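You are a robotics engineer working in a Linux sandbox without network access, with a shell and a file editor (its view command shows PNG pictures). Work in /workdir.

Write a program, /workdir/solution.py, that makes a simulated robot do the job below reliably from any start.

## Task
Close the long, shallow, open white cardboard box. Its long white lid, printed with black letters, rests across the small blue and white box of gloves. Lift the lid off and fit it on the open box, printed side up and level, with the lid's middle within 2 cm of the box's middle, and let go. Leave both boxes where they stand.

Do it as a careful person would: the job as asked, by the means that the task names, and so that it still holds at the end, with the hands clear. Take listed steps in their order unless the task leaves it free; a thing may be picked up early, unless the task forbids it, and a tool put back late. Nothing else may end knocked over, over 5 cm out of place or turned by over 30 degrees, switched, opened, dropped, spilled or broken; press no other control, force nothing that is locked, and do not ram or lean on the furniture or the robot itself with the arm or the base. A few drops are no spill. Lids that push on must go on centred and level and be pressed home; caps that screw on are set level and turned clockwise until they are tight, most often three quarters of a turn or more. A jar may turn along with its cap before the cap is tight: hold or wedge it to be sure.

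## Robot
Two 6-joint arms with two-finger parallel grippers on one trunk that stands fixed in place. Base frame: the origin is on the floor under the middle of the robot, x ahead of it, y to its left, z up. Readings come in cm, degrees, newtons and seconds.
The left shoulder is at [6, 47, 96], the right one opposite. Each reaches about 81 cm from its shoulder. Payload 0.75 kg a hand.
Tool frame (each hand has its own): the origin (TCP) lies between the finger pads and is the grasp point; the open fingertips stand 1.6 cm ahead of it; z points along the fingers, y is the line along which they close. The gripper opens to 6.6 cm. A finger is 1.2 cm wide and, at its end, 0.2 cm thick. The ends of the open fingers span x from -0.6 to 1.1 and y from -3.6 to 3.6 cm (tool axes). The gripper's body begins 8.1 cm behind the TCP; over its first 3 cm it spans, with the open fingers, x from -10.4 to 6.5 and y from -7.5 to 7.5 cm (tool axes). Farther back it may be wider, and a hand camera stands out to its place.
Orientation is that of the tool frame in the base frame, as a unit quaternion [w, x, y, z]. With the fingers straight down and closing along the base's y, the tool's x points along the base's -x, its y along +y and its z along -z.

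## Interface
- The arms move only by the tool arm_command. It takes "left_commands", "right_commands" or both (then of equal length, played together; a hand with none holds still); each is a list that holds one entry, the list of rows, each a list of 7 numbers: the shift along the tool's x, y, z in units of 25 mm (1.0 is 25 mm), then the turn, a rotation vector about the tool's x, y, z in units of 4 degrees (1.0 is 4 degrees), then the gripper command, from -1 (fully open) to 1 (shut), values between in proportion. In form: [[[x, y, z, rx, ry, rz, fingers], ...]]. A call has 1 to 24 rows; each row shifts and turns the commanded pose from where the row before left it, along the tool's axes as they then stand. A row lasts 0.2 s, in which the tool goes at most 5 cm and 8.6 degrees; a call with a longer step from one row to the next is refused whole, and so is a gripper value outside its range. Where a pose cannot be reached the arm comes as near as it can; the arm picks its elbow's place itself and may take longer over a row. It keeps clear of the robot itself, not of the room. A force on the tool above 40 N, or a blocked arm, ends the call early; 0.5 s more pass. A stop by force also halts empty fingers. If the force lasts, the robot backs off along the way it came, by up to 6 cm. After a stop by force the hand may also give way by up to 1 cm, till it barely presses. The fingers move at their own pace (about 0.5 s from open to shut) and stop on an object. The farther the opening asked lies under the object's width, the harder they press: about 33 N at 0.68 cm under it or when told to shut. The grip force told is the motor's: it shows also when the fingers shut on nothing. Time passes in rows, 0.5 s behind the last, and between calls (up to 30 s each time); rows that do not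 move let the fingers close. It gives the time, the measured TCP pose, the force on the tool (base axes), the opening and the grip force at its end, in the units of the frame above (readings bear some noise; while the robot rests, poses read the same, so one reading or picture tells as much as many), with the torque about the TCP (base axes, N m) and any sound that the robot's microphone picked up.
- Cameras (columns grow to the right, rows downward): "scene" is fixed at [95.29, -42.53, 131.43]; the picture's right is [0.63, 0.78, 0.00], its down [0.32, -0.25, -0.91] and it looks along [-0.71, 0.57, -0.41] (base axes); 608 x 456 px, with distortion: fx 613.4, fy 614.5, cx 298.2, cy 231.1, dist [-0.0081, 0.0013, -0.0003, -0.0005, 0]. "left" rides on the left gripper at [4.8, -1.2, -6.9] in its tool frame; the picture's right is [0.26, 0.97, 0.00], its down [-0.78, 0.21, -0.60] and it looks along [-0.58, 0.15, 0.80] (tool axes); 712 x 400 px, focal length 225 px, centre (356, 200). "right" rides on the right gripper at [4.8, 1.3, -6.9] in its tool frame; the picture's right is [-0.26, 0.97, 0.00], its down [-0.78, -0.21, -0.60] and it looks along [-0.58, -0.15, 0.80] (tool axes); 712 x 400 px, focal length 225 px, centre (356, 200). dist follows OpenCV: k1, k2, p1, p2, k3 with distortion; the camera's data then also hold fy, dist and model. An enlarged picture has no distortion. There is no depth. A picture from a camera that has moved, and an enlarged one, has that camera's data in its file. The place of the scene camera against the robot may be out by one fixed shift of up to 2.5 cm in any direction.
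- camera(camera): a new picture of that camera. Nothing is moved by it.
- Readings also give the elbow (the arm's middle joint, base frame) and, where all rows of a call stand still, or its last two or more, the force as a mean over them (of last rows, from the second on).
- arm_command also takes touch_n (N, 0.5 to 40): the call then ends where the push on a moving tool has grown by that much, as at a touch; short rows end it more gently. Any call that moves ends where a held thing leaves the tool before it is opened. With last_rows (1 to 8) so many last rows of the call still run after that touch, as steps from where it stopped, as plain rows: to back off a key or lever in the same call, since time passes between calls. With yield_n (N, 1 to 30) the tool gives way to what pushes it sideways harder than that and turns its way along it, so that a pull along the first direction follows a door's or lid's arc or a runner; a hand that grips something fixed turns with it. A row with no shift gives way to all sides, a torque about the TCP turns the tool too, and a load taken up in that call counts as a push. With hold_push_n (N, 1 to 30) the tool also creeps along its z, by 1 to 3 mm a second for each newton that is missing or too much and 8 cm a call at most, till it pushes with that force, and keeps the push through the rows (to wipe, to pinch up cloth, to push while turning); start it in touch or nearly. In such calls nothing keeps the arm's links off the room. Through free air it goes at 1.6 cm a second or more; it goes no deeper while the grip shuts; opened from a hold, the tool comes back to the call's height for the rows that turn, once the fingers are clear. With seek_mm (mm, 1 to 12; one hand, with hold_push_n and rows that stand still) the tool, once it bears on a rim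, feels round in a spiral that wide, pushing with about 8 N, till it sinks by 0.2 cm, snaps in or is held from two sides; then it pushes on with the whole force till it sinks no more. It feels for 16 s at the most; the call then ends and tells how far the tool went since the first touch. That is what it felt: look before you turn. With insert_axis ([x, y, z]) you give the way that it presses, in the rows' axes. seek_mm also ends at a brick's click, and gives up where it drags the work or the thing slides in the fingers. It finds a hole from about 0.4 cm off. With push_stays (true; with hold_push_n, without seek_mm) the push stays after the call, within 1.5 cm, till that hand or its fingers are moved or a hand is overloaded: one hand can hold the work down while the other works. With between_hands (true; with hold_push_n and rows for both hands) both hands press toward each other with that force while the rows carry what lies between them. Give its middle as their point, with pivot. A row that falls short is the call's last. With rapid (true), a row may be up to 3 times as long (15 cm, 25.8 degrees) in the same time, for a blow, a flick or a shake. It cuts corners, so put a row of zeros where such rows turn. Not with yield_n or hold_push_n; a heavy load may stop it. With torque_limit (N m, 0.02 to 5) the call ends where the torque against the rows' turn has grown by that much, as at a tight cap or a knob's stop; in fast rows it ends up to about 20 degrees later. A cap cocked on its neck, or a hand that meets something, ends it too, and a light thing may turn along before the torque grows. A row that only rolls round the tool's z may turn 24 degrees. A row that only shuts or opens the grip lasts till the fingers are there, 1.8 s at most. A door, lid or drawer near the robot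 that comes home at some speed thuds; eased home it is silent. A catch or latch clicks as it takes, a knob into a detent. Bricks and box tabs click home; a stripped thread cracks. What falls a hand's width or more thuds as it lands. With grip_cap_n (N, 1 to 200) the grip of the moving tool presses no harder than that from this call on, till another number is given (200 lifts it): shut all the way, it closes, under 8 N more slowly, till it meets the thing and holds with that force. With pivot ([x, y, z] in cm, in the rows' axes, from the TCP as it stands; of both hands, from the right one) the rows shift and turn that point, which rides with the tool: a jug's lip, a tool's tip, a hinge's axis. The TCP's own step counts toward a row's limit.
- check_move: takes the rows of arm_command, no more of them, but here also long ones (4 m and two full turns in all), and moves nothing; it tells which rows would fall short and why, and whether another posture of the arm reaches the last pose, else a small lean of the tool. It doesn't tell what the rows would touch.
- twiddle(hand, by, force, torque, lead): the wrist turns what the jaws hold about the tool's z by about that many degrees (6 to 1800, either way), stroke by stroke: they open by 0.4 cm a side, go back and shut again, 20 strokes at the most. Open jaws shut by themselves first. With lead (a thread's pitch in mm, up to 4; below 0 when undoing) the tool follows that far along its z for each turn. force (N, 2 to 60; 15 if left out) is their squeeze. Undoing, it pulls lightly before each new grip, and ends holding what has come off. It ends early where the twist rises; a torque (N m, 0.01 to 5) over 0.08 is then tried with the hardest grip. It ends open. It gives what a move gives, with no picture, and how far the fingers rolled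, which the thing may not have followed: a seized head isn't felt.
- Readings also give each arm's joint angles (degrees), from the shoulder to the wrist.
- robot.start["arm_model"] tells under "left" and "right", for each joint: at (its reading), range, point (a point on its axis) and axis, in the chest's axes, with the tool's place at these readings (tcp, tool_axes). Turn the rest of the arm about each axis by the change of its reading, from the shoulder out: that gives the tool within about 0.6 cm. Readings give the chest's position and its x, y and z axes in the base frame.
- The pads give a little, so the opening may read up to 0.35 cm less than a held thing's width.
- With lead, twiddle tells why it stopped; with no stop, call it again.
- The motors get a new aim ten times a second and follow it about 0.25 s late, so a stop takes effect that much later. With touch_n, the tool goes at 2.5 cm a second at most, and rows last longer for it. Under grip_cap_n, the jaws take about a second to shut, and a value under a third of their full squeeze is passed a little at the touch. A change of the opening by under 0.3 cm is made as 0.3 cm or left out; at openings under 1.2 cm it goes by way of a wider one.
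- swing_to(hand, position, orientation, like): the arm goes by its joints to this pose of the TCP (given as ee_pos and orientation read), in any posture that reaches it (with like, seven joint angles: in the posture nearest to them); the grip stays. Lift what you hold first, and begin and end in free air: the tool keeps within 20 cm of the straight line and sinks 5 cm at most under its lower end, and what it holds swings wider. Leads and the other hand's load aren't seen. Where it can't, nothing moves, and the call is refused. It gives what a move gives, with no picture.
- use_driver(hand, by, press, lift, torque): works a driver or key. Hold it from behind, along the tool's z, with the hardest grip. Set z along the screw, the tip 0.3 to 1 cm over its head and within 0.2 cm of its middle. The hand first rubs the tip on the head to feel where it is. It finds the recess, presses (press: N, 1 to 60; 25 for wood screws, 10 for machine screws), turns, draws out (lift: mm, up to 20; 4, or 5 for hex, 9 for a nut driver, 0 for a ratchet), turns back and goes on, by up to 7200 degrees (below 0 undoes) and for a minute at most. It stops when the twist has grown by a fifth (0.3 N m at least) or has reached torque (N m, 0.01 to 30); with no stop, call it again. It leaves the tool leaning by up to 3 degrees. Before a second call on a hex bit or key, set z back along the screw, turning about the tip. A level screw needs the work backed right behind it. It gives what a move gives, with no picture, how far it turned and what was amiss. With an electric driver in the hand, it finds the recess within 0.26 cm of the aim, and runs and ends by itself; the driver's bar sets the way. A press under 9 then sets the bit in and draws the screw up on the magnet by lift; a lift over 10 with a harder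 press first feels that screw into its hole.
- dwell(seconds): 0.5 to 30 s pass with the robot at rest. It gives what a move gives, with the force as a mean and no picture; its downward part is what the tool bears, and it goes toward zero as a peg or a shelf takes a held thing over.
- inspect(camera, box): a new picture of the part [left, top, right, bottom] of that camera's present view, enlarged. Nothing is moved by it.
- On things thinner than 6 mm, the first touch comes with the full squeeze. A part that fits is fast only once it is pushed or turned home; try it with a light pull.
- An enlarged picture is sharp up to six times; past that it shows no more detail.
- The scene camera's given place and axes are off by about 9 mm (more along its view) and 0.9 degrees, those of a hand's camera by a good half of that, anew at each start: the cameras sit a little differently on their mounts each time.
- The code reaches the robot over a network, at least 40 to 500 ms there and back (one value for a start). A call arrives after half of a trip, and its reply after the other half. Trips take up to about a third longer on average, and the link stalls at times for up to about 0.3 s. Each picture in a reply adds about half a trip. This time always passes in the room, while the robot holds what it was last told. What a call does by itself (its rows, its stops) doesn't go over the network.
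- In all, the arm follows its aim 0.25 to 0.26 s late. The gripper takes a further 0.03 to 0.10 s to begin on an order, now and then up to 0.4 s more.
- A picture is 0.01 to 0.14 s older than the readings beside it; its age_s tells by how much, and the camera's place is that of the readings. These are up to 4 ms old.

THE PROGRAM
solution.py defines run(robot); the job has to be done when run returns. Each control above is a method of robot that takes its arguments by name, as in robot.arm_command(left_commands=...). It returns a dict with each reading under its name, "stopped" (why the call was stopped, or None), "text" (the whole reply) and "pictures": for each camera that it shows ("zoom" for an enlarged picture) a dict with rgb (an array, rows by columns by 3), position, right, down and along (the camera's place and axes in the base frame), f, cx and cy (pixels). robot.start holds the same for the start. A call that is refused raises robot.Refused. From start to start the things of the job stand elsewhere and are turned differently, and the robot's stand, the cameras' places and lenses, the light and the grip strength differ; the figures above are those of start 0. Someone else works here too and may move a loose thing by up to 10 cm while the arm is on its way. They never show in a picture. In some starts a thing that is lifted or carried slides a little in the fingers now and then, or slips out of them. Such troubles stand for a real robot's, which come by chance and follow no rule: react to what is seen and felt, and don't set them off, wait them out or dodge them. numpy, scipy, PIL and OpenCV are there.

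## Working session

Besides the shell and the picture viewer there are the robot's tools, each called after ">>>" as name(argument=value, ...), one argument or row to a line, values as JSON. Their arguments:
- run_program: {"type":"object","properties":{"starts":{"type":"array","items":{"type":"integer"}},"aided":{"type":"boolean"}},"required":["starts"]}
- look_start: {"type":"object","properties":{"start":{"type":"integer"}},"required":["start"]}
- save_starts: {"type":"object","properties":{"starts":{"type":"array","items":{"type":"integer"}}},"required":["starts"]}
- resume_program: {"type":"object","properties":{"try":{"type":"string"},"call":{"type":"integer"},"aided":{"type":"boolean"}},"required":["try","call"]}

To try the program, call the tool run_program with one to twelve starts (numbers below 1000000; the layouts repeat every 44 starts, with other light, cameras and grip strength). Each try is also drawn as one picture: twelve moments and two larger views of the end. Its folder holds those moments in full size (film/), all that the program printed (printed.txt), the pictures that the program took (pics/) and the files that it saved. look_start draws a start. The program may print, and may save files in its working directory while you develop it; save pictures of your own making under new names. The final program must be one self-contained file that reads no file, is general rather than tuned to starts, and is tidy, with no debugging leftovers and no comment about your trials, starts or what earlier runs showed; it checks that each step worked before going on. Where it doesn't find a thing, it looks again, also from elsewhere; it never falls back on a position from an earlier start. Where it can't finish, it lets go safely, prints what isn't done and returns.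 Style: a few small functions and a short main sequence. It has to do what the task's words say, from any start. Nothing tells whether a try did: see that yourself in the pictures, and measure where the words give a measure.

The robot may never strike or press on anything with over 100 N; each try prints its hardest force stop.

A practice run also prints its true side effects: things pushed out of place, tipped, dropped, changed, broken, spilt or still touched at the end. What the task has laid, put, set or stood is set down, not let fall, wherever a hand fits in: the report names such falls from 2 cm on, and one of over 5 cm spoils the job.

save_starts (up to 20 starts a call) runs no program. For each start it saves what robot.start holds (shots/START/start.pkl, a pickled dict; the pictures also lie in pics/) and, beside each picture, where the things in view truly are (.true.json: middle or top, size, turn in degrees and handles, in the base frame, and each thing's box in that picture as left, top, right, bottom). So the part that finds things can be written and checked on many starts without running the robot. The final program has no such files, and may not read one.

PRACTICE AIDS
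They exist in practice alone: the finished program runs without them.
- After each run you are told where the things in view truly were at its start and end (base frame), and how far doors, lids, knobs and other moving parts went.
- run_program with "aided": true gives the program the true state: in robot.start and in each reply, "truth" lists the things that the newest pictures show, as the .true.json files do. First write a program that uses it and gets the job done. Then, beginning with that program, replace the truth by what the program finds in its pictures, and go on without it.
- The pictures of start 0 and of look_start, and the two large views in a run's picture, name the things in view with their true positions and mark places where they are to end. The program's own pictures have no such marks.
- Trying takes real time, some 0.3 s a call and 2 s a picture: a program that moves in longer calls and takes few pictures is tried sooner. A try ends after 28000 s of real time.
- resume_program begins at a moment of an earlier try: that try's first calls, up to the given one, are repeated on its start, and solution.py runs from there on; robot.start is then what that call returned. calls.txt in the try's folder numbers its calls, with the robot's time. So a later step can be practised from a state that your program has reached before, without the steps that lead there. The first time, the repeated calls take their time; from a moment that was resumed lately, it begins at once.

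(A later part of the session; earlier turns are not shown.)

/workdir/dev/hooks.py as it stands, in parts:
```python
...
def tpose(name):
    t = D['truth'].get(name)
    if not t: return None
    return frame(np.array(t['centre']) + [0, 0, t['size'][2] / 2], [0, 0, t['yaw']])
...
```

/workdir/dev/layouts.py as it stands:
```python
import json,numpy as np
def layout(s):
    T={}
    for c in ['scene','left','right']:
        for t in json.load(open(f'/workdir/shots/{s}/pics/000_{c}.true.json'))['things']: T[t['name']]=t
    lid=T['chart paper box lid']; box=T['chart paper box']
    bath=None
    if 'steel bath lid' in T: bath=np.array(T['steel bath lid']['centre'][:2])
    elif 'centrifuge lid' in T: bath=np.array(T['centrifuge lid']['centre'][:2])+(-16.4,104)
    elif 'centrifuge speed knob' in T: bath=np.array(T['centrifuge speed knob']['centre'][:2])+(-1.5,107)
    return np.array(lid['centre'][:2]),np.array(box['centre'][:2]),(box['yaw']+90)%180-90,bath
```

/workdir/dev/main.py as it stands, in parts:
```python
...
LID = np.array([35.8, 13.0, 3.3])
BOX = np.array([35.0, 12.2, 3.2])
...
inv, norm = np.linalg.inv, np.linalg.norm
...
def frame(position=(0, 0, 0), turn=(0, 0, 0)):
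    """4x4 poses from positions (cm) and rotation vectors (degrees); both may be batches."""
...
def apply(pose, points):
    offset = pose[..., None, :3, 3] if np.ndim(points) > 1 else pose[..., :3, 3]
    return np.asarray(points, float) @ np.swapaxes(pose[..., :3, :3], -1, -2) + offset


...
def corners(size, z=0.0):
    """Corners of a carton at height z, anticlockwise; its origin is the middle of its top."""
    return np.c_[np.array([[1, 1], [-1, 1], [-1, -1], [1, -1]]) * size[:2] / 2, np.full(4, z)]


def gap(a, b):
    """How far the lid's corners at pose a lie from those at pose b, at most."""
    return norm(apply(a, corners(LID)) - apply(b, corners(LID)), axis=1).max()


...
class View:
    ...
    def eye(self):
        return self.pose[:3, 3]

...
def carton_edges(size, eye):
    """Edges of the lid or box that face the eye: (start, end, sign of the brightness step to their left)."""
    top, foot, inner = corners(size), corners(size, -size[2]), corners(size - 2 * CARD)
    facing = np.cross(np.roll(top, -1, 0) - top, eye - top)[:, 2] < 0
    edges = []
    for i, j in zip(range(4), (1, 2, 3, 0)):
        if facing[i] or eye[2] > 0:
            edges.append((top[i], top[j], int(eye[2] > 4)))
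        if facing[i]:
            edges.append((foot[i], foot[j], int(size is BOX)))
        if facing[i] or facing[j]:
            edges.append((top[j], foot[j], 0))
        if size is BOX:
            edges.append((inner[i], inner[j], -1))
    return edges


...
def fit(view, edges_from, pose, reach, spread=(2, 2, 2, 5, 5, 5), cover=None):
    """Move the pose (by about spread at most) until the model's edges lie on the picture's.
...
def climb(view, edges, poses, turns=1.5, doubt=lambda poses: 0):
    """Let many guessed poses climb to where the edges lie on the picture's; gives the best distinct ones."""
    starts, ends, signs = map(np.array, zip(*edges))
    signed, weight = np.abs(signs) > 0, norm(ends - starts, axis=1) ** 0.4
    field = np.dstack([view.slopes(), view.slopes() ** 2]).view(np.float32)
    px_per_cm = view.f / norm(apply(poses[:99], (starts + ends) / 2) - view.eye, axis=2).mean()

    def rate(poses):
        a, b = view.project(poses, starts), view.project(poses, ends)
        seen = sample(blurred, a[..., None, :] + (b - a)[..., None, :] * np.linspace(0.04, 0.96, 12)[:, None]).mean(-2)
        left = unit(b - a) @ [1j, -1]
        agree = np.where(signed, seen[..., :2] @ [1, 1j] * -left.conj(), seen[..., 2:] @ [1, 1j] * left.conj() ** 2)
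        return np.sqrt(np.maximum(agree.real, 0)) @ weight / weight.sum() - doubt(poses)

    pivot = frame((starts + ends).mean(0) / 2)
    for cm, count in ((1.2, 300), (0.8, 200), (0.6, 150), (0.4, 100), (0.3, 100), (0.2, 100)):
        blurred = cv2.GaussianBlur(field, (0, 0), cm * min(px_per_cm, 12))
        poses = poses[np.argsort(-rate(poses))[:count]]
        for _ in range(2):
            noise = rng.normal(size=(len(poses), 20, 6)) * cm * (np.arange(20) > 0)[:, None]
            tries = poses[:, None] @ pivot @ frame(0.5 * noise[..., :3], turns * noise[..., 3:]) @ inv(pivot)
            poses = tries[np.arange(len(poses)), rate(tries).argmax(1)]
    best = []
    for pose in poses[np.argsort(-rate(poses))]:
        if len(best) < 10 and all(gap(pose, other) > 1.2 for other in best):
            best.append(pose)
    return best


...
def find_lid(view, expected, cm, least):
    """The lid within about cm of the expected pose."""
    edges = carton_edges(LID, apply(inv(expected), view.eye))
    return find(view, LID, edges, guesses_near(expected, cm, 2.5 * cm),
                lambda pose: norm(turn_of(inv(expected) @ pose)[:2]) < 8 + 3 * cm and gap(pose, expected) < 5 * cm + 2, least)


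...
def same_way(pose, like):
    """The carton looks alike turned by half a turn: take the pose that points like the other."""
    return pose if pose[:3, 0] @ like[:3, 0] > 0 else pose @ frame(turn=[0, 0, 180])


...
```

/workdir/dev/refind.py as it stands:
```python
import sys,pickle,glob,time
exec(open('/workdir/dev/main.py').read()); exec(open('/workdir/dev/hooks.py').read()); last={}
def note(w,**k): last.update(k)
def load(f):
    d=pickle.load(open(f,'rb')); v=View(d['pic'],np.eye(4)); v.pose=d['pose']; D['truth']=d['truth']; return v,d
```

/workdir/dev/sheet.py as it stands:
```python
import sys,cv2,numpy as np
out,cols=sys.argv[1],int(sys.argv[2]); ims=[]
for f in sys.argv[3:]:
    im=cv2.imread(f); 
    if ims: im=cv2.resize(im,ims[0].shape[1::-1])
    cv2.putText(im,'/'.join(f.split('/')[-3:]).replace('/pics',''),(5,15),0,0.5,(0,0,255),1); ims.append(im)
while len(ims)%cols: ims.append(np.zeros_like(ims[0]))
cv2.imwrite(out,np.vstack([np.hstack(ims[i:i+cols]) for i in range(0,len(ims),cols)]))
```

>>> run_program(
  starts=[0,1,13,2],
  aided=true,
)

```text
start 0: the program ran to its end; ended at 80 s after 80 calls; force stops 0; side effects: shelf cover lid is still touched; picture: runs/018_start0/film.png
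truly, at the start (base frame, cm): chart paper box lid middle [54.0, -5.1, 98.2], turned 0.0 degrees; chart paper box middle [44.8, 19.5, 91.6], turned -170.0 degrees; box of nitrile gloves middle [54.0, -5.1, 93.3], turned -90.0 degrees; steel bath lid middle [56.5, 56.0, 120.7], turned -90.0 degrees
truly, at the end (base frame, cm): chart paper box lid middle [44.5, 19.5, 94.8], turned 12.0 degrees; chart paper box middle [44.2, 19.3, 91.6], turned -168.0 degrees; box of nitrile gloves middle [54.0, -5.1, 93.3], turned -90.0 degrees
truly, parts that move: centrifuge lid turns from 0 (shut) to 100 (open) degrees: -0 at the start, -0 to -0 on the way, -0 at the end; centrifuge speed knob turns from 0 (shut) to 270 (open) degrees: 0 at the start, 0 to 0 on the way, 0 at the end
Not done: the lid is not where it should be

start 1: the program ran to its end; ended at 106 s after 114 calls; force stops 0; side effects: shelf cover lid is still touched; picture: runs/018_start1/film.png
truly, at the start (base frame, cm): chart paper box lid middle [49.0, -12.0, 98.2], turned 0.0 degrees; chart paper box middle [45.3, 19.5, 91.6], turned 13.0 degrees; centrifuge power button middle [53.7, -61.4, 92.6], slid to -0.0 (shut 0.0, open 0.2); centrifuge lid middle [67.9, -53.0, 107.6], turned to -0.0 degrees (shut 0.0, open 100.0); box of nitrile gloves middle [49.0, -12.0, 93.3], turned -90.0 degrees; centrifuge middle [68.2, -53.0, 98.0], turned -90.0 degrees; steel bath lid middle [51.5, 51.0, 120.7], turned -90.0 degrees
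truly, at the end (base frame, cm): chart paper box lid middle [46.6, 19.3, 96.1], turned 14.0 degrees; chart paper box middle [45.1, 19.5, 91.6], turned 13.0 degrees; box of nitrile gloves middle [49.0, -12.0, 93.3], turned -90.0 degrees
truly, parts that move: centrifuge power button slides from 0 (shut) to 2 (open) mm: -0 at the start, -0 to -0 on the way, -0 at the end; centrifuge lid turns from 0 (shut) to 100 (open) degrees: -0 at the start, -0 to -0 on the way, -0 at the end
Not done: the lid's far end would not go over the box

start 13: the program ran to its end; ended at 150 s after 115 calls; force stops 0; side effects: none; picture: runs/018_start13/film.png
truly, at the start (base frame, cm): chart paper box lid middle [49.0, -7.2, 98.2], turned 0.0 degrees; chart paper box middle [50.0, 17.5, 91.6], turned -21.0 degrees; box of nitrile gloves middle [49.0, -7.2, 93.3], turned -90.0 degrees; centrifuge lid middle [67.9, -48.0, 107.6], turned to -0.0 degrees (shut 0.0, open 100.0); centrifuge middle [68.2, -48.0, 98.0], turned -90.0 degrees
truly, at the end (base frame, cm): chart paper box lid middle [48.4, 17.9, 91.9], turned -19.0 degrees; chart paper box middle [48.4, 18.1, 91.6], turned -19.0 degrees; box of nitrile gloves middle [49.0, -7.2, 93.3], turned -90.0 degrees; steel bath lid middle [51.5, 56.0, 120.7], turned -90.0 degrees; warming bath return hose middle [62.3, 43.0, 128.3]
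truly, parts that move: centrifuge lid turns from 0 (shut) to 100 (open) degrees: -0 at the start, -0 to -0 on the way, -0 at the end; centrifuge speed knob turns from 0 (shut) to 270 (open) degrees: 0 at the start, 0 to 0 on the way, 0 at the end

start 2: the program ran to its end; ended at 82 s after 64 calls; force stops 0; side effects: shelf cover lid is still touched; picture: runs/018_start2/film.png
truly, at the start (base frame, cm): chart paper box lid middle [54.0, -9.0, 98.2], turned 0.0 degrees; chart paper box middle [65.2, 16.2, 91.6], turned -5.0 degrees; box of nitrile gloves middle [54.0, -9.0, 93.3], turned -90.0 degrees; centrifuge speed knob middle [58.1, -36.0, 93.2], turned to 0.0 degrees (shut 0.0, open 270.0)
truly, at the end (base frame, cm): chart paper box lid middle [62.3, 15.0, 99.4], turned -1.0 degrees; chart paper box middle [65.2, 16.2, 91.6], turned -5.0 degrees; box of nitrile gloves middle [54.0, -9.0, 93.3], turned -90.0 degrees; centrifuge lid middle [72.9, -33.0, 107.6], turned to -0.0 degrees (shut 0.0, open 100.0); centrifuge speed knob middle [58.1, -36.0, 93.2], turned to 0.0 degrees (shut 0.0, open 270.0); centrifuge middle [73.2, -33.0, 98.0], turned -90.0 degrees
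truly, parts that move: centrifuge speed knob turns from 0 (shut) to 270 (open) degrees: 0 at the start, 0 to 0 on the way, 0 at the end; centrifuge lid turns from 0 (shut) to 100 (open) degrees: -0 at the start, -0 to -0 on the way, -0 at the end
Not done: the lid is not where it should be
```

```bash
cd /workdir; for s in 0 1 13 2; do echo == $s; grep 'near m' runs/018_start$s/log.txt; sed -n '/lifted/,$p' runs/018_start$s/log.txt | grep -v 'see box\|find lid m0.[89]' | cut -c1-220; done
```

```text
== 0
8 near m0.72 v0.00 off [0.59 0.33 0.36] ypr 1.8 -0.1 -0.1
9 near m0.65 v0.00 off [-0.19 -0.1   0.23] ypr -0.4 -0.2 -0.0
lifted 38.2 [ 37.71  -2.84 100.66] s4 w 3.17 32.3 L[53.7 -5.3 102.6] y0 t4 z[99.8 105.5] B[44.8 19.5] y-170
  steer far [-2.82 -6.74  5.27] near [-2.76 -5.28  6.52]  -2.3 2.0 -5.7 gap 3.91 w 3.07 bite 3.2 L[43.1 13.3 100.7] y8 t6 z[97.8 103.6] B[44.8 19.5] y-170
  steer far [-0.88 -2.83  5.43] near [-0.87 -2.98  5.33]  0.2 -0.2 0.5 gap 0.27 w 3.07 bite 3.2 L[44.4 16.5 100.2] y10 t1 z[98.4 102.0] B[44.8 19.5] y-170
  steer far [ 0.07 -0.25  3.78] near [ 0.07 -0.06  3.9 ]  -0.3 0.2 0.2 gap 0.37 w 3.07 bite 3.2 L[44.9 19.4 98.7] y10 t0 z[97.0 100.4] B[44.8 19.5] y-170
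  steer far [ 1.37 -0.33  2.12] near [1.45 0.54 4.47]  -1.4 3.8 7.4 gap 0.44 w 3.07 bite 3.1 L[46.3 19.7 98.2] y9 t8 z[94.5 101.8] B[44.8 19.5] y-170
  steer far [ 1.3  -0.75 -0.3 ] near [1.54 0.36 3.66]  -1.8 6.3 6.7 gap 0.27 w 3.07 bite 3.1 L[46.4 19.4 96.5] y8 t9 z[92.2 100.8] B[44.8 19.5] y-170
  steer far [ 0.99  0.61 -0.54] near [ 1.21 -0.48  3.31]  1.7 6.2 6.9 gap 0.27 w 3.07 bite 3.1 L[46.1 19.6 96.2] y12 t9 z[91.9 100.6] B[44.7 19.9] y-168
20 find lid m0.57 sat0.01 [47.1  18.43 98.42] ypr 16.7 9.8 3.8
20 find lid m0.69 sat0.01 [46.16 18.76 96.94] ypr 12.9 5.5 13.2
20 find lid m0.72 sat0.01 [42.42 17.58 97.75] ypr 13.8 6.4 12.7
  steer far [-3.17  0.58 -0.22] near [-2.88 -1.5   3.77]  3.3 6.4 12.7 gap 5.25 w 3.1 bite 7.3 L[46.0 19.6 96.3] y13 t5 z[92.9 99.7] B[44.6 19.9] y-168
21 find lid m0.00 sat0.11 
21 find lid m0.00 sat0.11 
  steer far [3.72 0.18 2.95] near [3.73 0.66 2.9 ]  -0.8 -0.1 -11.0 gap 4.66 w 3.14 bite 3.3 L[48.3 20.9 97.8] y9 t11 z[94.9 100.7] B[45.3 20.0] y-170
  steer far [0.02 0.4  2.87] near [0.05 0.08 4.12]  0.5 2.0 -1.0 gap 1.32 w 3.06 bite 3.2 L[44.8 19.8 98.3] y11 t2 z[96.0 100.7] B[45.3 20.1] y-170
  steer far [-0.09 -0.1   4.15] near [-0.09 -0.14  4.24]  0.1 0.1 -0.7 gap 0.34 w 3.06 bite 3.2 L[44.7 19.4 99.0] y10 t1 z[97.3 100.8] B[45.3 20.1] y-170
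  steer far [ 1.4  -0.5   2.49] near [1.47 0.42 4.49]  -1.5 3.2 7.4 gap 0.60 w 3.06 bite 3.1 L[46.3 19.5 98.4] y9 t8 z[94.9 101.8] B[45.3 20.1] y-170
  steer far [ 1.32 -0.51 -0.45] near [1.56 0.49 3.52]  -1.6 6.4 7.3 gap 0.30 w 3.06 bite 3.1 L[46.4 19.6 96.4] y9 t10 z[92.0 100.8] B[45.3 20.1] y-170
  steer far [ 0.96  0.47 -0.35] near [ 1.18 -0.6   3.51]  1.7 6.2 6.5 gap 0.20 w 3.06 bite 3.1 L[46.0 19.5 96.4] y12 t9 z[92.1 100.7] B[45.3 20.1] y-170
  steer far [ 0.7   0.61 -2.45] near [ 1.11 -0.75  2.81]  2.2 8.4 -0.0 gap 0.46 w 3.06 bite 3.2 L[45.9 19.6 95.1] y12 t9 z[90.8 99.4] B[45.3 19.6] y-168
28 find lid m0.66 sat0.04 [45.9  18.   97.21] ypr 17.1 13.6 3.9
28 find lid m0.66 sat0.04 [45.5  17.71 97.56] ypr 16.7 13.2 3.3
28 find lid m0.67 sat0.04 [45.77 18.15 95.86] ypr 15.8 12.0 16.4
== 1
8 near m0.73 v0.00 off [0.57 0.06 0.54] ypr 1.2 -1.0 -0.9
9 near m0.76 v0.00 off [-0.09 -0.3   0.2 ] ypr 0.7 -1.5 1.0
lifted 39.8 [ 32.53 -10.64  99.74] s3 w 3.25 23.6 L[49.0 -11.8 101.6] y2 t5 z[98.1 105.0] B[45.3 19.5] y13
  steer far [-2.47 -7.7   7.94] near [-2.17 -3.35  6.3 ]  -7.0 -2.6 0.7 gap 5.76 w 3.25 bite 2.7 L[44.2 13.6 102.0] y6 t3 z[99.4 104.6] B[45.3 19.5] y13
  steer far [-0.64 -2.74  5.74] near [-0.63 -3.05  5.67]  0.5 -0.1 -0.2 gap 0.56 w 3.25 bite 2.5 L[45.3 16.5 100.5] y14 t0 z[98.8 102.3] B[45.3 19.5] y13
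  steer far [ 0.15 -0.34  3.58] near [ 0.15 -0.    3.77]  -0.5 0.3 0.6 gap 0.62 w 3.25 bite 2.4 L[45.5 19.3 98.5] y13 t1 z[96.7 100.3] B[45.3 19.5] y13
  steer far [ 1.48 -0.42  2.59] near [1.54 0.52 4.49]  -1.5 3.0 7.5 gap 0.74 w 3.25 bite 2.3 L[46.9 19.7 98.4] y12 t8 z[94.9 101.8] B[45.3 19.5] y13
  steer far [ 1.33 -0.58  1.74] near [1.44 0.41 4.39]  -1.6 4.2 7.5 gap 0.35 w 3.25 bite 2.2 L[46.8 19.5 97.9] y12 t9 z[94.1 101.7] B[45.3 19.5] y13
  steer far [ 1.3  -1.05  0.05] near [1.54 0.26 3.94]  -2.1 6.2 6.3 gap 0.60 w 3.25 bite 2.2 L[47.0 19.3 96.8] y11 t9 z[92.5 101.1] B[45.3 19.5] y13
  steer far [ 1.32 -0.97 -0.54] near [1.55 0.31 3.34]  -2.1 6.2 6.8 gap 0.33 w 3.25 bite 2.2 L[47.0 19.3 96.2] y11 t9 z[91.9 100.6] B[45.3 19.5] y13
  steer far [ 0.94 -0.22 -0.7 ] near [ 1.19 -0.47  3.5 ]  0.4 6.7 6.0 gap 0.98 w 3.25 bite 2.2 L[46.6 19.3 96.3] y14 t9 z[91.9 100.7] B[45.3 19.5] y13
  steer far [ 0.82 -0.05 -0.51] near [ 1.04 -0.53  3.37]  0.8 6.2 6.6 gap 0.73 w 3.25 bite 2.2 L[46.5 19.3 96.3] y14 t9 z[92.0 100.6] B[45.3 19.5] y13
  steer far [ 0.98 -0.09 -0.62] near [ 1.22 -0.47  3.52]  0.6 6.6 6.3 gap 0.84 w 3.22 bite 2.1 L[46.7 19.3 96.3] y14 t9 z[91.9 100.7] B[45.3 19.5] y13
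  steer far [ 1.04 -0.15 -0.24] near [ 1.19 -0.65  2.95]  0.8 5.1 1.1 gap 2.46 w 3.28 bite 2.1 L[46.6 19.3 96.2] y14 t5 z[92.9 99.6] B[45.3 19.5] y13
  steer far [-0.04 -0.78  3.6 ] near [-0.03 -0.01  3.97]  -1.2 0.6 -1.0 gap 0.90 w 3.28 bite 2.0 L[45.4 19.1 98.6] y12 t1 z[96.7 100.5] B[45.2 19.4] y13
  steer far [ 1.4  -0.48  2.71] near [1.45 0.37 4.44]  -1.4 2.8 7.7 gap 0.84 w 3.28 bite 2.0 L[46.8 19.5 98.4] y12 t8 z[95.0 101.8] B[45.2 19.4] y13
  steer far [ 1.29 -1.16  2.2 ] near [1.41 0.21 4.76]  -2.2 4.1 6.6 gap 0.46 w 3.28 bite 1.9 L[46.9 19.2 98.3] y11 t8 z[94.7 102.0] B[45.2 19.4] y13
  steer far [ 1.39 -0.56 -0.65] near [1.63 0.52 3.34]  -1.7 6.4 7.1 gap 0.42 w 3.28 bite 1.9 L[47.0 19.6 96.2] y11 t10 z[91.8 100.6] B[45.2 19.4] y13
  steer far [ 0.88 -0.1  -0.77] near [ 1.13 -0.47  3.41]  0.6 6.7 6.5 gap 0.90 w 3.28 bite 1.9 L[46.6 19.3 96.1] y14 t9 z[91.7 100.6] B[45.1 19.5] y14
  steer far [ 0.84 -0.08 -0.72] near [ 1.09 -0.53  3.47]  0.7 6.7 6.2 gap 0.85 w 3.25 bite 1.8 L[46.5 19.3 96.2] y14 t9 z[91.8 100.6] B[45.1 19.5] y14
  steer far [ 0.94 -0.1  -0.69] near [ 1.18 -0.34  3.43]  0.4 6.6 6.8 gap 0.89 w 3.25 bite 1.8 L[46.6 19.4 96.2] y14 t9 z[91.8 100.7] B[45.1 19.5] y14
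  steer far [ 1.   -0.11 -0.28] near [ 1.15 -0.68  2.86]  0.9 5.0 1.2 gap 2.42 w 3.3 bite 1.7 L[46.6 19.3 96.2] y14 t5 z[92.8 99.5] B[45.1 19.5] y14
  steer far [-0.13 -0.87  3.49] near [-0.11 -0.03  3.88]  -1.3 0.6 -1.0 gap 1.03 w 3.3 bite 1.7 L[45.3 19.0 98.6] y12 t1 z[96.6 100.5] B[45.1 19.5] y13
  steer far [-0.03  0.08  4.22] near [-0.03  0.05  4.1 ]  0.1 -0.2 -0.2 gap 0.26 w 3.3 bite 1.7 L[45.3 19.5 99.0] y13 t0 z[97.3 100.8] B[45.1 19.5] y13
  steer far [ 1.4  -0.25  2.64] near [1.46 0.43 4.48]  -1.1 2.9 7.7 gap 0.87 w 3.3 bite 1.6 L[46.8 19.7 98.4] y12 t8 z[95.0 101.8] B[45.1 19.5] y13
  steer far [ 1.25 -1.01  2.1 ] near [1.37 0.24 4.7 ]  -2.0 4.2 6.6 gap 0.28 w 3.3 bite 1.6 L[46.8 19.2 98.2] y11 t8 z[94.5 101.9] B[45.1 19.5] y13
  steer far [ 1.37 -0.63 -0.09] near [1.59 0.49 3.71]  -1.8 6.1 6.8 gap 0.35 w 3.3 bite 1.6 L[47.0 19.6 96.6] y11 t9 z[92.4 100.9] B[45.1 19.5] y13
  steer far [ 0.86 -0.07 -0.84] near [ 1.11 -0.39  3.43]  0.5 6.8 6.3 gap 0.92 w 3.28 bite 1.6 L[46.6 19.3 96.1] y14 t9 z[91.7 100.6] B[45.1 19.5] y13
  steer far [ 0.75 -0.04 -0.82] near [ 1.01 -0.48  3.45]  0.7 6.8 6.2 gap 0.88 w 3.28 bite 1.6 L[46.5 19.3 96.2] y14 t9 z[91.7 100.6] B[45.1 19.5] y13
  steer far [ 0.89 -0.07 -0.87] near [ 1.13 -0.51  3.29]  0.7 6.7 6.8 gap 0.94 w 3.28 bite 1.5 L[46.6 19.3 96.0] y14 t10 z[91.6 100.5] B[45.1 19.5] y13
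  steer far [ 1.03 -0.11 -0.27] near [ 1.17 -0.59  2.84]  0.8 5.0 1.4 gap 2.45 w 3.33 bite 1.4 L[46.6 19.3 96.1] y14 t5 z[92.8 99.5] B[45.1 19.5] y13
== 13
8 near m0.87 v0.00 off [ 0.14 -0.07 -0.25] ypr -2.5 -0.5 -0.5
9 near m0.77 v0.00 off [ 0.03 -0.09  0.1 ] ypr 1.5 0.1 0.4
16 near m0.80 v0.00 off [ 0.21 -0.26  0.18] ypr 0.3 -0.7 0.0
17 near m0.73 v0.00 off [ 0.32 -1.23 -0.16] ypr 2.3 -0.3 -0.9
18 near m0.78 v0.00 off [-0.06  0.15  0.01] ypr -0.2 -0.5 0.1
lifted 87.8 [ 33.16   0.1  101.44] s-1 w 3.02 33.4 L[49.1 -5.2 101.6] y-20 t1 z[99.6 103.7] B[50.0 17.5] y-21
  steer far [-3.16 -3.74  2.1 ] near [-3.04 -2.57  4.82]  -1.9 4.4 -0.3 gap 4.05 w 3.02 bite 3.4 L[46.1 15.6 98.3] y-23 t4 z[95.3 101.4] B[50.0 17.5] y-21
  steer far [-0.91 -3.26  5.64] near [-0.91 -3.01  5.52]  -0.4 -0.2 0.2 gap 0.35 w 3.02 bite 3.4 L[48.0 14.9 100.5] y-21 t0 z[98.7 102.2] B[50.0 17.5] y-21
  steer far [0.12 0.47 3.6 ] near [0.12 0.19 3.87]  0.4 0.4 0.3 gap 0.65 w 3.02 bite 3.3 L[49.9 17.7 98.8] y-21 t1 z[97.1 100.5] B[50.0 17.5] y-21
  steer far [ 1.02 -1.09  2.34] near [1.15 0.4  4.91]  -2.4 4.1 6.5 gap 0.60 w 3.02 bite 3.5 L[50.9 16.6 98.5] y-23 t7 z[95.0 102.1] B[50.0 17.5] y-21
  steer far [ 1.4  -0.67 -0.49] near [1.62 0.39 3.34]  -1.7 6.1 7.1 gap 0.24 w 3.02 bite 3.4 L[51.4 16.6 96.3] y-23 t9 z[92.0 100.6] B[50.0 17.5] y-21
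  steer far [ 0.9   0.75 -0.21] near [ 1.11 -0.5   3.38]  2.0 5.8 7.0 gap 0.15 w 3.02 bite 3.4 L[51.0 17.0 96.5] y-19 t9 z[92.3 100.6] B[50.1 17.8] y-20
  steer far [ 0.73  1.1  -2.28] near [ 1.1  -0.68  2.59]  2.9 7.8 -0.2 gap 0.22 w 2.99 bite 3.4 L[51.1 17.3 95.0] y-18 t8 z[90.9 99.2] B[50.0 17.7] y-19
  steer far [-0.57  0.54 -2.29] near [-0.25 -0.6   2.36]  1.8 7.5 0.0 gap 0.26 w 2.99 bite 3.4 L[49.8 17.6 94.9] y-19 t7 z[90.9 98.9] B[49.5 17.7] y-19
opened 120.3 [33.61 22.51 98.8 ] s6 w 6.61 0.1 L[49.8 17.5 94.3] y-19 t8 z[90.2 98.5] B[49.4 17.7] y-19
tilted 123.3 [33.37 22.75 98.5 ] s20 w 6.61 0.1 L[49.3 17.8 94.3] y-19 t8 z[90.2 98.4] B[49.0 17.9] y-19
out 126.4 [31.04 23.46 98.14] s38 w 6.61 0.1 L[47.9 18.3 93.4] y-19 t5 z[90.2 96.6] B[47.6 18.5] y-19
end [-2.05  0.04  1.75] ypr 1.5 5.0 0.4 L[47.9 18.3 93.4] y-19 t5 z[90.2 96.6] B[47.6 18.5] y-19
touch 135.0 [32.3  24.27 94.84] s46 w 6.61 0.0 L[47.9 18.3 93.4] y-19 t5 z[90.2 96.5] B[47.6 18.5] y-19
rock 136.2 [32.56 23.96 94.8 ] s45 w 6.61 0.0 L[48.1 18.1 93.4] y-19 t5 z[90.2 96.5] B[47.8 18.3] y-19
rock 137.9 [32.19 24.06 93.69] s41 w 6.55 0.1 L[47.9 18.1 91.9] y-19 t0 z[90.2 93.5] B[47.8 18.2] y-19
rock 139.8 [32.04 24.21 93.81] s36 w 6.55 0.1 L[47.9 18.1 91.9] y-19 t0 z[90.2 93.5] B[47.8 18.2] y-19
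rock 141.5 [32.38 23.98 93.87] s30 w 6.44 0.0 L[48.4 17.9 91.9] y-19 t0 z[90.2 93.6] B[48.4 18.1] y-19
away 144.3 [28.96 25.34 95.6 ] s33 w 6.61 0.1 L[48.4 17.9 91.9] y-19 t0 z[90.2 93.5] B[48.4 18.1] y-19
end [-1.55 -0.12  0.29] ypr 1.6 0.1 0.3 L[48.4 17.9 91.9] y-19 t0 z[90.2 93.5] B[48.4 18.1] y-19
== 2
8 near m0.72 v0.00 off [-0.53 -0.18 -0.01] ypr -1.1 -0.8 0.4
9 near m0.66 v0.00 off [-0.06  0.06  0.03] ypr 0.6 -1.4 0.2
15 near m0.79 v0.00 off [ 0.   -0.37  0.18] ypr -0.5 -0.4 0.2
16 near m0.81 v0.00 off [-0.24  0.07 -0.09] ypr 1.8 -0.4 -0.4
lifted 77.9 [ 37.07  -4.53 101.61] s-1 w 3.13 32.3 L[55.0 -6.2 101.9] y-18 t3 z[99.4 104.5] B[65.2 16.2] y-5
21 find lid m0.64 sat0.00 [ 61.27  13.99 100.94] ypr -0.4 2.2 7.5
21 find lid m0.66 sat0.00 [ 61.23  14.62 100.  ] ypr -0.3 2.2 11.5
21 find lid m0.66 sat0.00 [ 61.23  14.62 100.  ] ypr -0.3 2.2 11.4
```

```bash
cd /workdir; python3 dev/sheet.py /tmp/a.png 2 runs/018_start0/d20_lid.jpg runs/018_start0/d28_lid.jpg runs/018_start2/d21_lid.jpg runs/018_start1/d21_lid.jpg; python3 - <<'E'
exec(open('/workdir/dev/main.py').read()); exec(open('/workdir/dev/layouts.py').read())
for s in range(32):
    try: l,b,y,bath=layout(s)
    except Exception as e: print(s,e); continue
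    c=apply(frame([*b,0],[0,0,y]),corners(BOX)); pts=np.concatenate([np.linspace(c[i],c[(i+1)%4],60) for i in range(4)])
    g=None
    if bath is not None:
        d=np.maximum(np.abs(pts[:,:2]-bath)-[16.5,21],0); i=norm(d,axis=1).argmin(); g=(norm(d[i]).round(1),apply(inv(frame([*b,0],[0,0,y])),pts[i])[:2].round(0))
    print(s,l,b,round(y),bath,g)
E
```

```text
0 [54.  -5.1] [44.8 19.5] 10 [56.5 56. ] (np.float64(6.5), array([18.,  6.]))
1 [ 49. -12.] [45.3 19.5] 13 [51.5 51. ] (np.float64(0.6), array([18.,  6.]))
2 [54. -9.] [65.2 16.2] -5 [56.6 71. ] (np.float64(26.2), array([-17.,   6.]))
3 [ 44.3 -13. ] [52.2 20. ] 28 [51.5 56. ] (np.float64(1.4), array([18.,  6.]))
4 [44.  -7.9] [39.  19.4] -22 [46.5 51. ] (np.float64(0.4), array([-12.,   6.]))
5 [ 41. -18.] [40.1 21.8] -1 [46.5 51. ] (np.float64(1.9), array([-10.,   6.]))
6 [ 49.  -13.7] [44.  12.2] 21 [51.5 46. ] (np.float64(0.8), array([18.,  6.]))
7 [59.2 -3. ] [51.9 26.8] 6 [51.5 66. ] (np.float64(10.3), array([18.,  6.]))
8 [49.  -9.8] [44.2 17.5] 8 [51.5 56. ] (np.float64(9.0), array([18.,  6.]))
9 [ 50.6 -13. ] [54.6 21.8] -31 [56.5 56. ] (np.float64(0.0), array([-16.,   6.]))
10 [ 49.  -16.3] [50.3 14.6] -26 [51.6 56. ] (np.float64(7.2), array([-18.,   6.]))
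11 [ 62.3 -13. ] [49.6 11.2] 1 None None
12 [51.4 -8. ] [38.6 23.7] -6 [46.5 61. ] (np.float64(9.2), array([-10.,   6.]))
13 [49.  -7.2] [50.  17.5] -21 [51.5 56. ] (np.float64(5.5), array([-17.,   6.]))
14 [39.1 -8. ] [41.3 24.8] -10 [51.5 61. ] (np.float64(7.8), array([-9.,  6.]))
15 [ 42.1 -18. ] [53.6  6. ] -18 None None
16 [49.  -4.5] [46.9 22.5] -12 [51.5 56. ] (np.float64(3.7), array([-15.,   6.]))
17 [54.8 -8. ] [64.1 12.4] 6 None None
18 [ 49.  -20.8] [46.  15.5] 80 [51.5 56. ] (np.float64(1.2), array([18.,  6.]))
19 [ 63.2 -18. ] [57.3 10.2] -22 None None
20 [49.  -1.2] [56.5 22.1] -8 [51.5 56. ] (np.float64(4.4), array([-17.,   6.]))
21 [ 49.  -10.3] [60.9 16.4] 11 [51.5 51. ] (np.float64(5.9), array([10.,  6.]))
22 [ 56.9 -13. ] [47.2 14. ] -26 [51.5 56. ] (np.float64(7.9), array([-17.,   6.]))
23 [49.  -8.4] [53.6 18.7] -5 [51.5 56. ] (np.float64(8.7), array([-18.,   6.]))
24 [54.  -4.8] [49.9 24.4] 13 [56.5 56. ] (np.float64(0.7), array([18.,  6.]))
25 [44.   0.4] [35.8 31.3] -16 [46.5 61. ] (np.float64(0.7), array([-8.,  6.]))
26 [39.2 -8. ] [43.3 19.5] -15 [51.5 61. ] (np.float64(11.6), array([-13.,   6.]))
27 [54.  -1.8] [49.8 17.6] -2 None None
28 [ 64.9 -18. ] [62.7 13.4] -28 [56.5 51. ] (np.float64(3.0), array([-18.,   6.]))
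29 [54.  -9.7] [58.6 16.2] 2 [56.5 51. ] (np.float64(7.2), array([15.,  6.]))
30 [ 34.3 -13. ] [39.5 24.3] 5 [46.5 56. ] (np.float64(3.1), array([18.,  6.]))
31 [44.   6.5] [54.4 31.3] 2 [46.5 61. ] (np.float64(2.3), array([9., 6.]))
```

View /tmp/a.png

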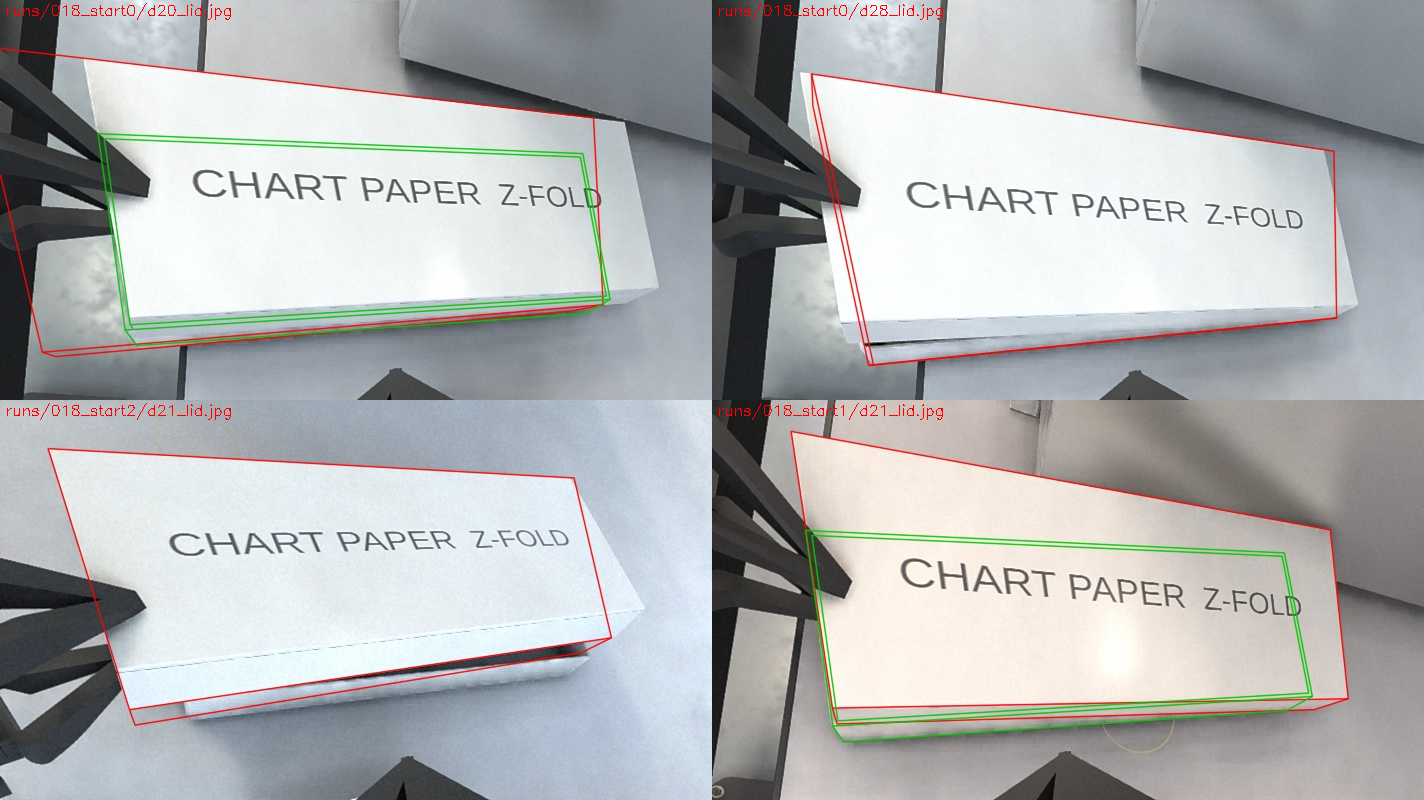

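```bash
cd /workdir; cat > dev/tsee.py <<'E'
# offline test of find_lid on observer pictures; references cached in /tmp/refs.pkl
exec(open('/workdir/dev/refind.py').read())
import multiprocessing as mp, os, re
def files():
    out=[]
    for f in sorted(glob.glob('/workdir/runs/0*/d*_lid.pkl')):
        if f[14:17]<'010': continue
        d=pickle.load(open(f,'rb'))
        if len(d['items'])==2 or f[14:] in ('018_start0/d28_lid.pkl','018_start2/d21_lid.pkl','017_start0/d24_lid.pkl'): out.append(f)
    return out
def ref(f):
    v,d=load(f); p0=d['items'][0][1]; best=(0,None); r=np.random.default_rng(0)
    t=tpose('chart paper box lid'); 
    for k in range(120):
        base=p0 if k%2==0 else same_way(frame([0,-0.3,-0.3])@t,p0)@frame(turn=[r.uniform(-8,8),r.uniform(-2,9),0])
        g=base@frame(r.normal(size=3)*0.5*(k>0),r.normal(size=3)*1.0*(k>0))
        p,m,iv=fit(v,lambda e:carton_edges(LID,e),g,14)
        if m*min(iv+.25,1)>best[0] and iv>.5: best=(m*min(iv+.25,1),p)
    return best
def job(f):
    v,d=load(f); m0,p0=refs[f]; r=np.random.default_rng(1); out=[]; t=time.time()
    for k in range(4):
        g=p0@frame(r.normal(size=3)*0.7,r.normal(size=3)*2)
        find_lid(v,g,1,0); out.append((last['match'],99 if last['pose'] is None else gap(last['pose'],p0)))
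    return f,m0,out,(time.time()-t)/4
if __name__=='__main__':
    refs=pickle.load(open('/tmp/refs.pkl','rb')) if os.path.exists('/tmp/refs.pkl') else {}
    new=[f for f in files() if f not in refs]
    if new and len(sys.argv)>1:
        refs.update(zip(new,mp.Pool(2).map(ref,new))); pickle.dump(refs,open('/tmp/refs.pkl','wb'))
    fs=[f for i,f in enumerate(sorted(refs)) if 'start1/' not in f or i%4==0]
    res=mp.Pool(2).map(job,fs); bad=0
    for f,m0,out,t in res:
        b=sum(g>0.5 for m,g in out); bad+=b
        if b: print(f[14:],f'{m0:.2f}',' '.join(f'{m:.2f}/{g:.1f}' for m,g in out))
    print('bad',bad,'of',4*len(res),'time',np.mean([r[3] for r in res]))
E
time OMP_NUM_THREADS=1 python3 dev/tsee.py new
```

```text
010_start0/d14_lid.pkl 0.98 0.98/0.0 0.98/0.0 0.98/0.0 0.66/1.7
017_start0/d24_lid.pkl 0.92 0.91/0.0 0.91/0.0 0.62/3.4 0.91/0.0
017_start13/d23_lid.pkl 0.96 0.63/5.7 0.96/0.0 0.96/0.0 0.63/4.9
018_start0/d20_lid.pkl 0.95 0.95/0.0 0.54/3.7 0.71/4.5 0.95/0.0
018_start0/d27_lid.pkl 0.93 0.93/0.0 0.93/0.0 0.71/1.4 0.93/0.0
018_start13/d25_lid.pkl 0.96 0.96/0.0 0.61/3.1 0.61/3.1 0.96/0.0
018_start2/d21_lid.pkl 0.92 0.92/0.0 0.60/2.5 0.65/2.0 0.63/1.9
bad 12 of 244 time 0.5576716583283221
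real	3m1.794s
user	5m46.980s
sys	0m4.719s
```

```bash
cd /workdir; cat > /tmp/tv.py <<'E'
src=open('/workdir/dev/tsee.py').read().split("if __name__")[0]; exec(src)
refs=pickle.load(open('/tmp/refs.pkl','rb'))
hard=['/workdir/runs/'+x+'_lid.pkl' for x in '010_start0/d14 017_start0/d24 017_start13/d23 018_start0/d20 018_start0/d27 018_start0/d28 018_start13/d25 018_start2/d21'.split()]
main=open('/workdir/dev/main.py').read()
def fn(name): i=main.index('def '+name+'('); return main[i:main.index('\n\n\n',i)]
def job(f):
    v,d=load(f); m0,p0=refs[f]; r=np.random.default_rng(1); out=[]; t=time.time()
    for k in range(8):
        g=p0@frame(r.normal(size=3)*0.7,r.normal(size=3)*2)
        find_lid(v,g,1,0); out.append(99 if last['pose'] is None else gap(last['pose'],p0))
    return int(sum(np.array(out)>0.5)),(time.time()-t)/8
V={
'base':[],
'unsigned':[('carton_edges',"int(eye[2] > 4)","int(eye[2] > 4 and (size is BOX or not facing[i]))")],
'lessblur':[('climb',"cm * min(px_per_cm, 12)","0.5 * cm * min(px_per_cm, 12)")],
'both':[('carton_edges',"int(eye[2] > 4)","int(eye[2] > 4 and (size is BOX or not facing[i]))"),('climb',"cm * min(px_per_cm, 12)","0.5 * cm * min(px_per_cm, 12)")],
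'outline':[('find_lid',"carton_edges(LID, apply(inv(expected), view.eye))","[(a, b, 1) for a, b in zip(corners(LID), np.roll(corners(LID), -1, 0))]")],
'silh':[('find_lid',"carton_edges(LID, apply(inv(expected), view.eye))","[e for e in carton_edges(LID, apply(inv(expected), view.eye))]"),('climb',"** 0.4","** 0")],
}
for name,subs in V.items():
    for n in ('carton_edges','climb','find_lid'):
        s=fn(n)
        for m,a,b in subs:
            if m==n: assert a in s; s=s.replace(a,b)
        exec(s)
    r=mp.Pool(2).map(job,hard); print(name,[x[0] for x in r],np.mean([x[1] for x in r]).round(2),flush=True)
E
OMP_NUM_THREADS=1 python3 /tmp/tv.py
```

```text
base [2, 4, 6, 4, 2, 0, 4, 7] 0.58
unsigned [0, 4, 6, 7, 3, 8, 8, 4] 0.59
lessblur [0, 0, 6, 0, 0, 0, 0, 3] 0.54
both [0, 0, 0, 0, 0, 0, 0, 0] 0.52
outline [0, 8, 8, 2, 5, 0, 8, 8] 0.47
silh [0, 3, 8, 7, 3, 3, 6, 1] 0.61
```

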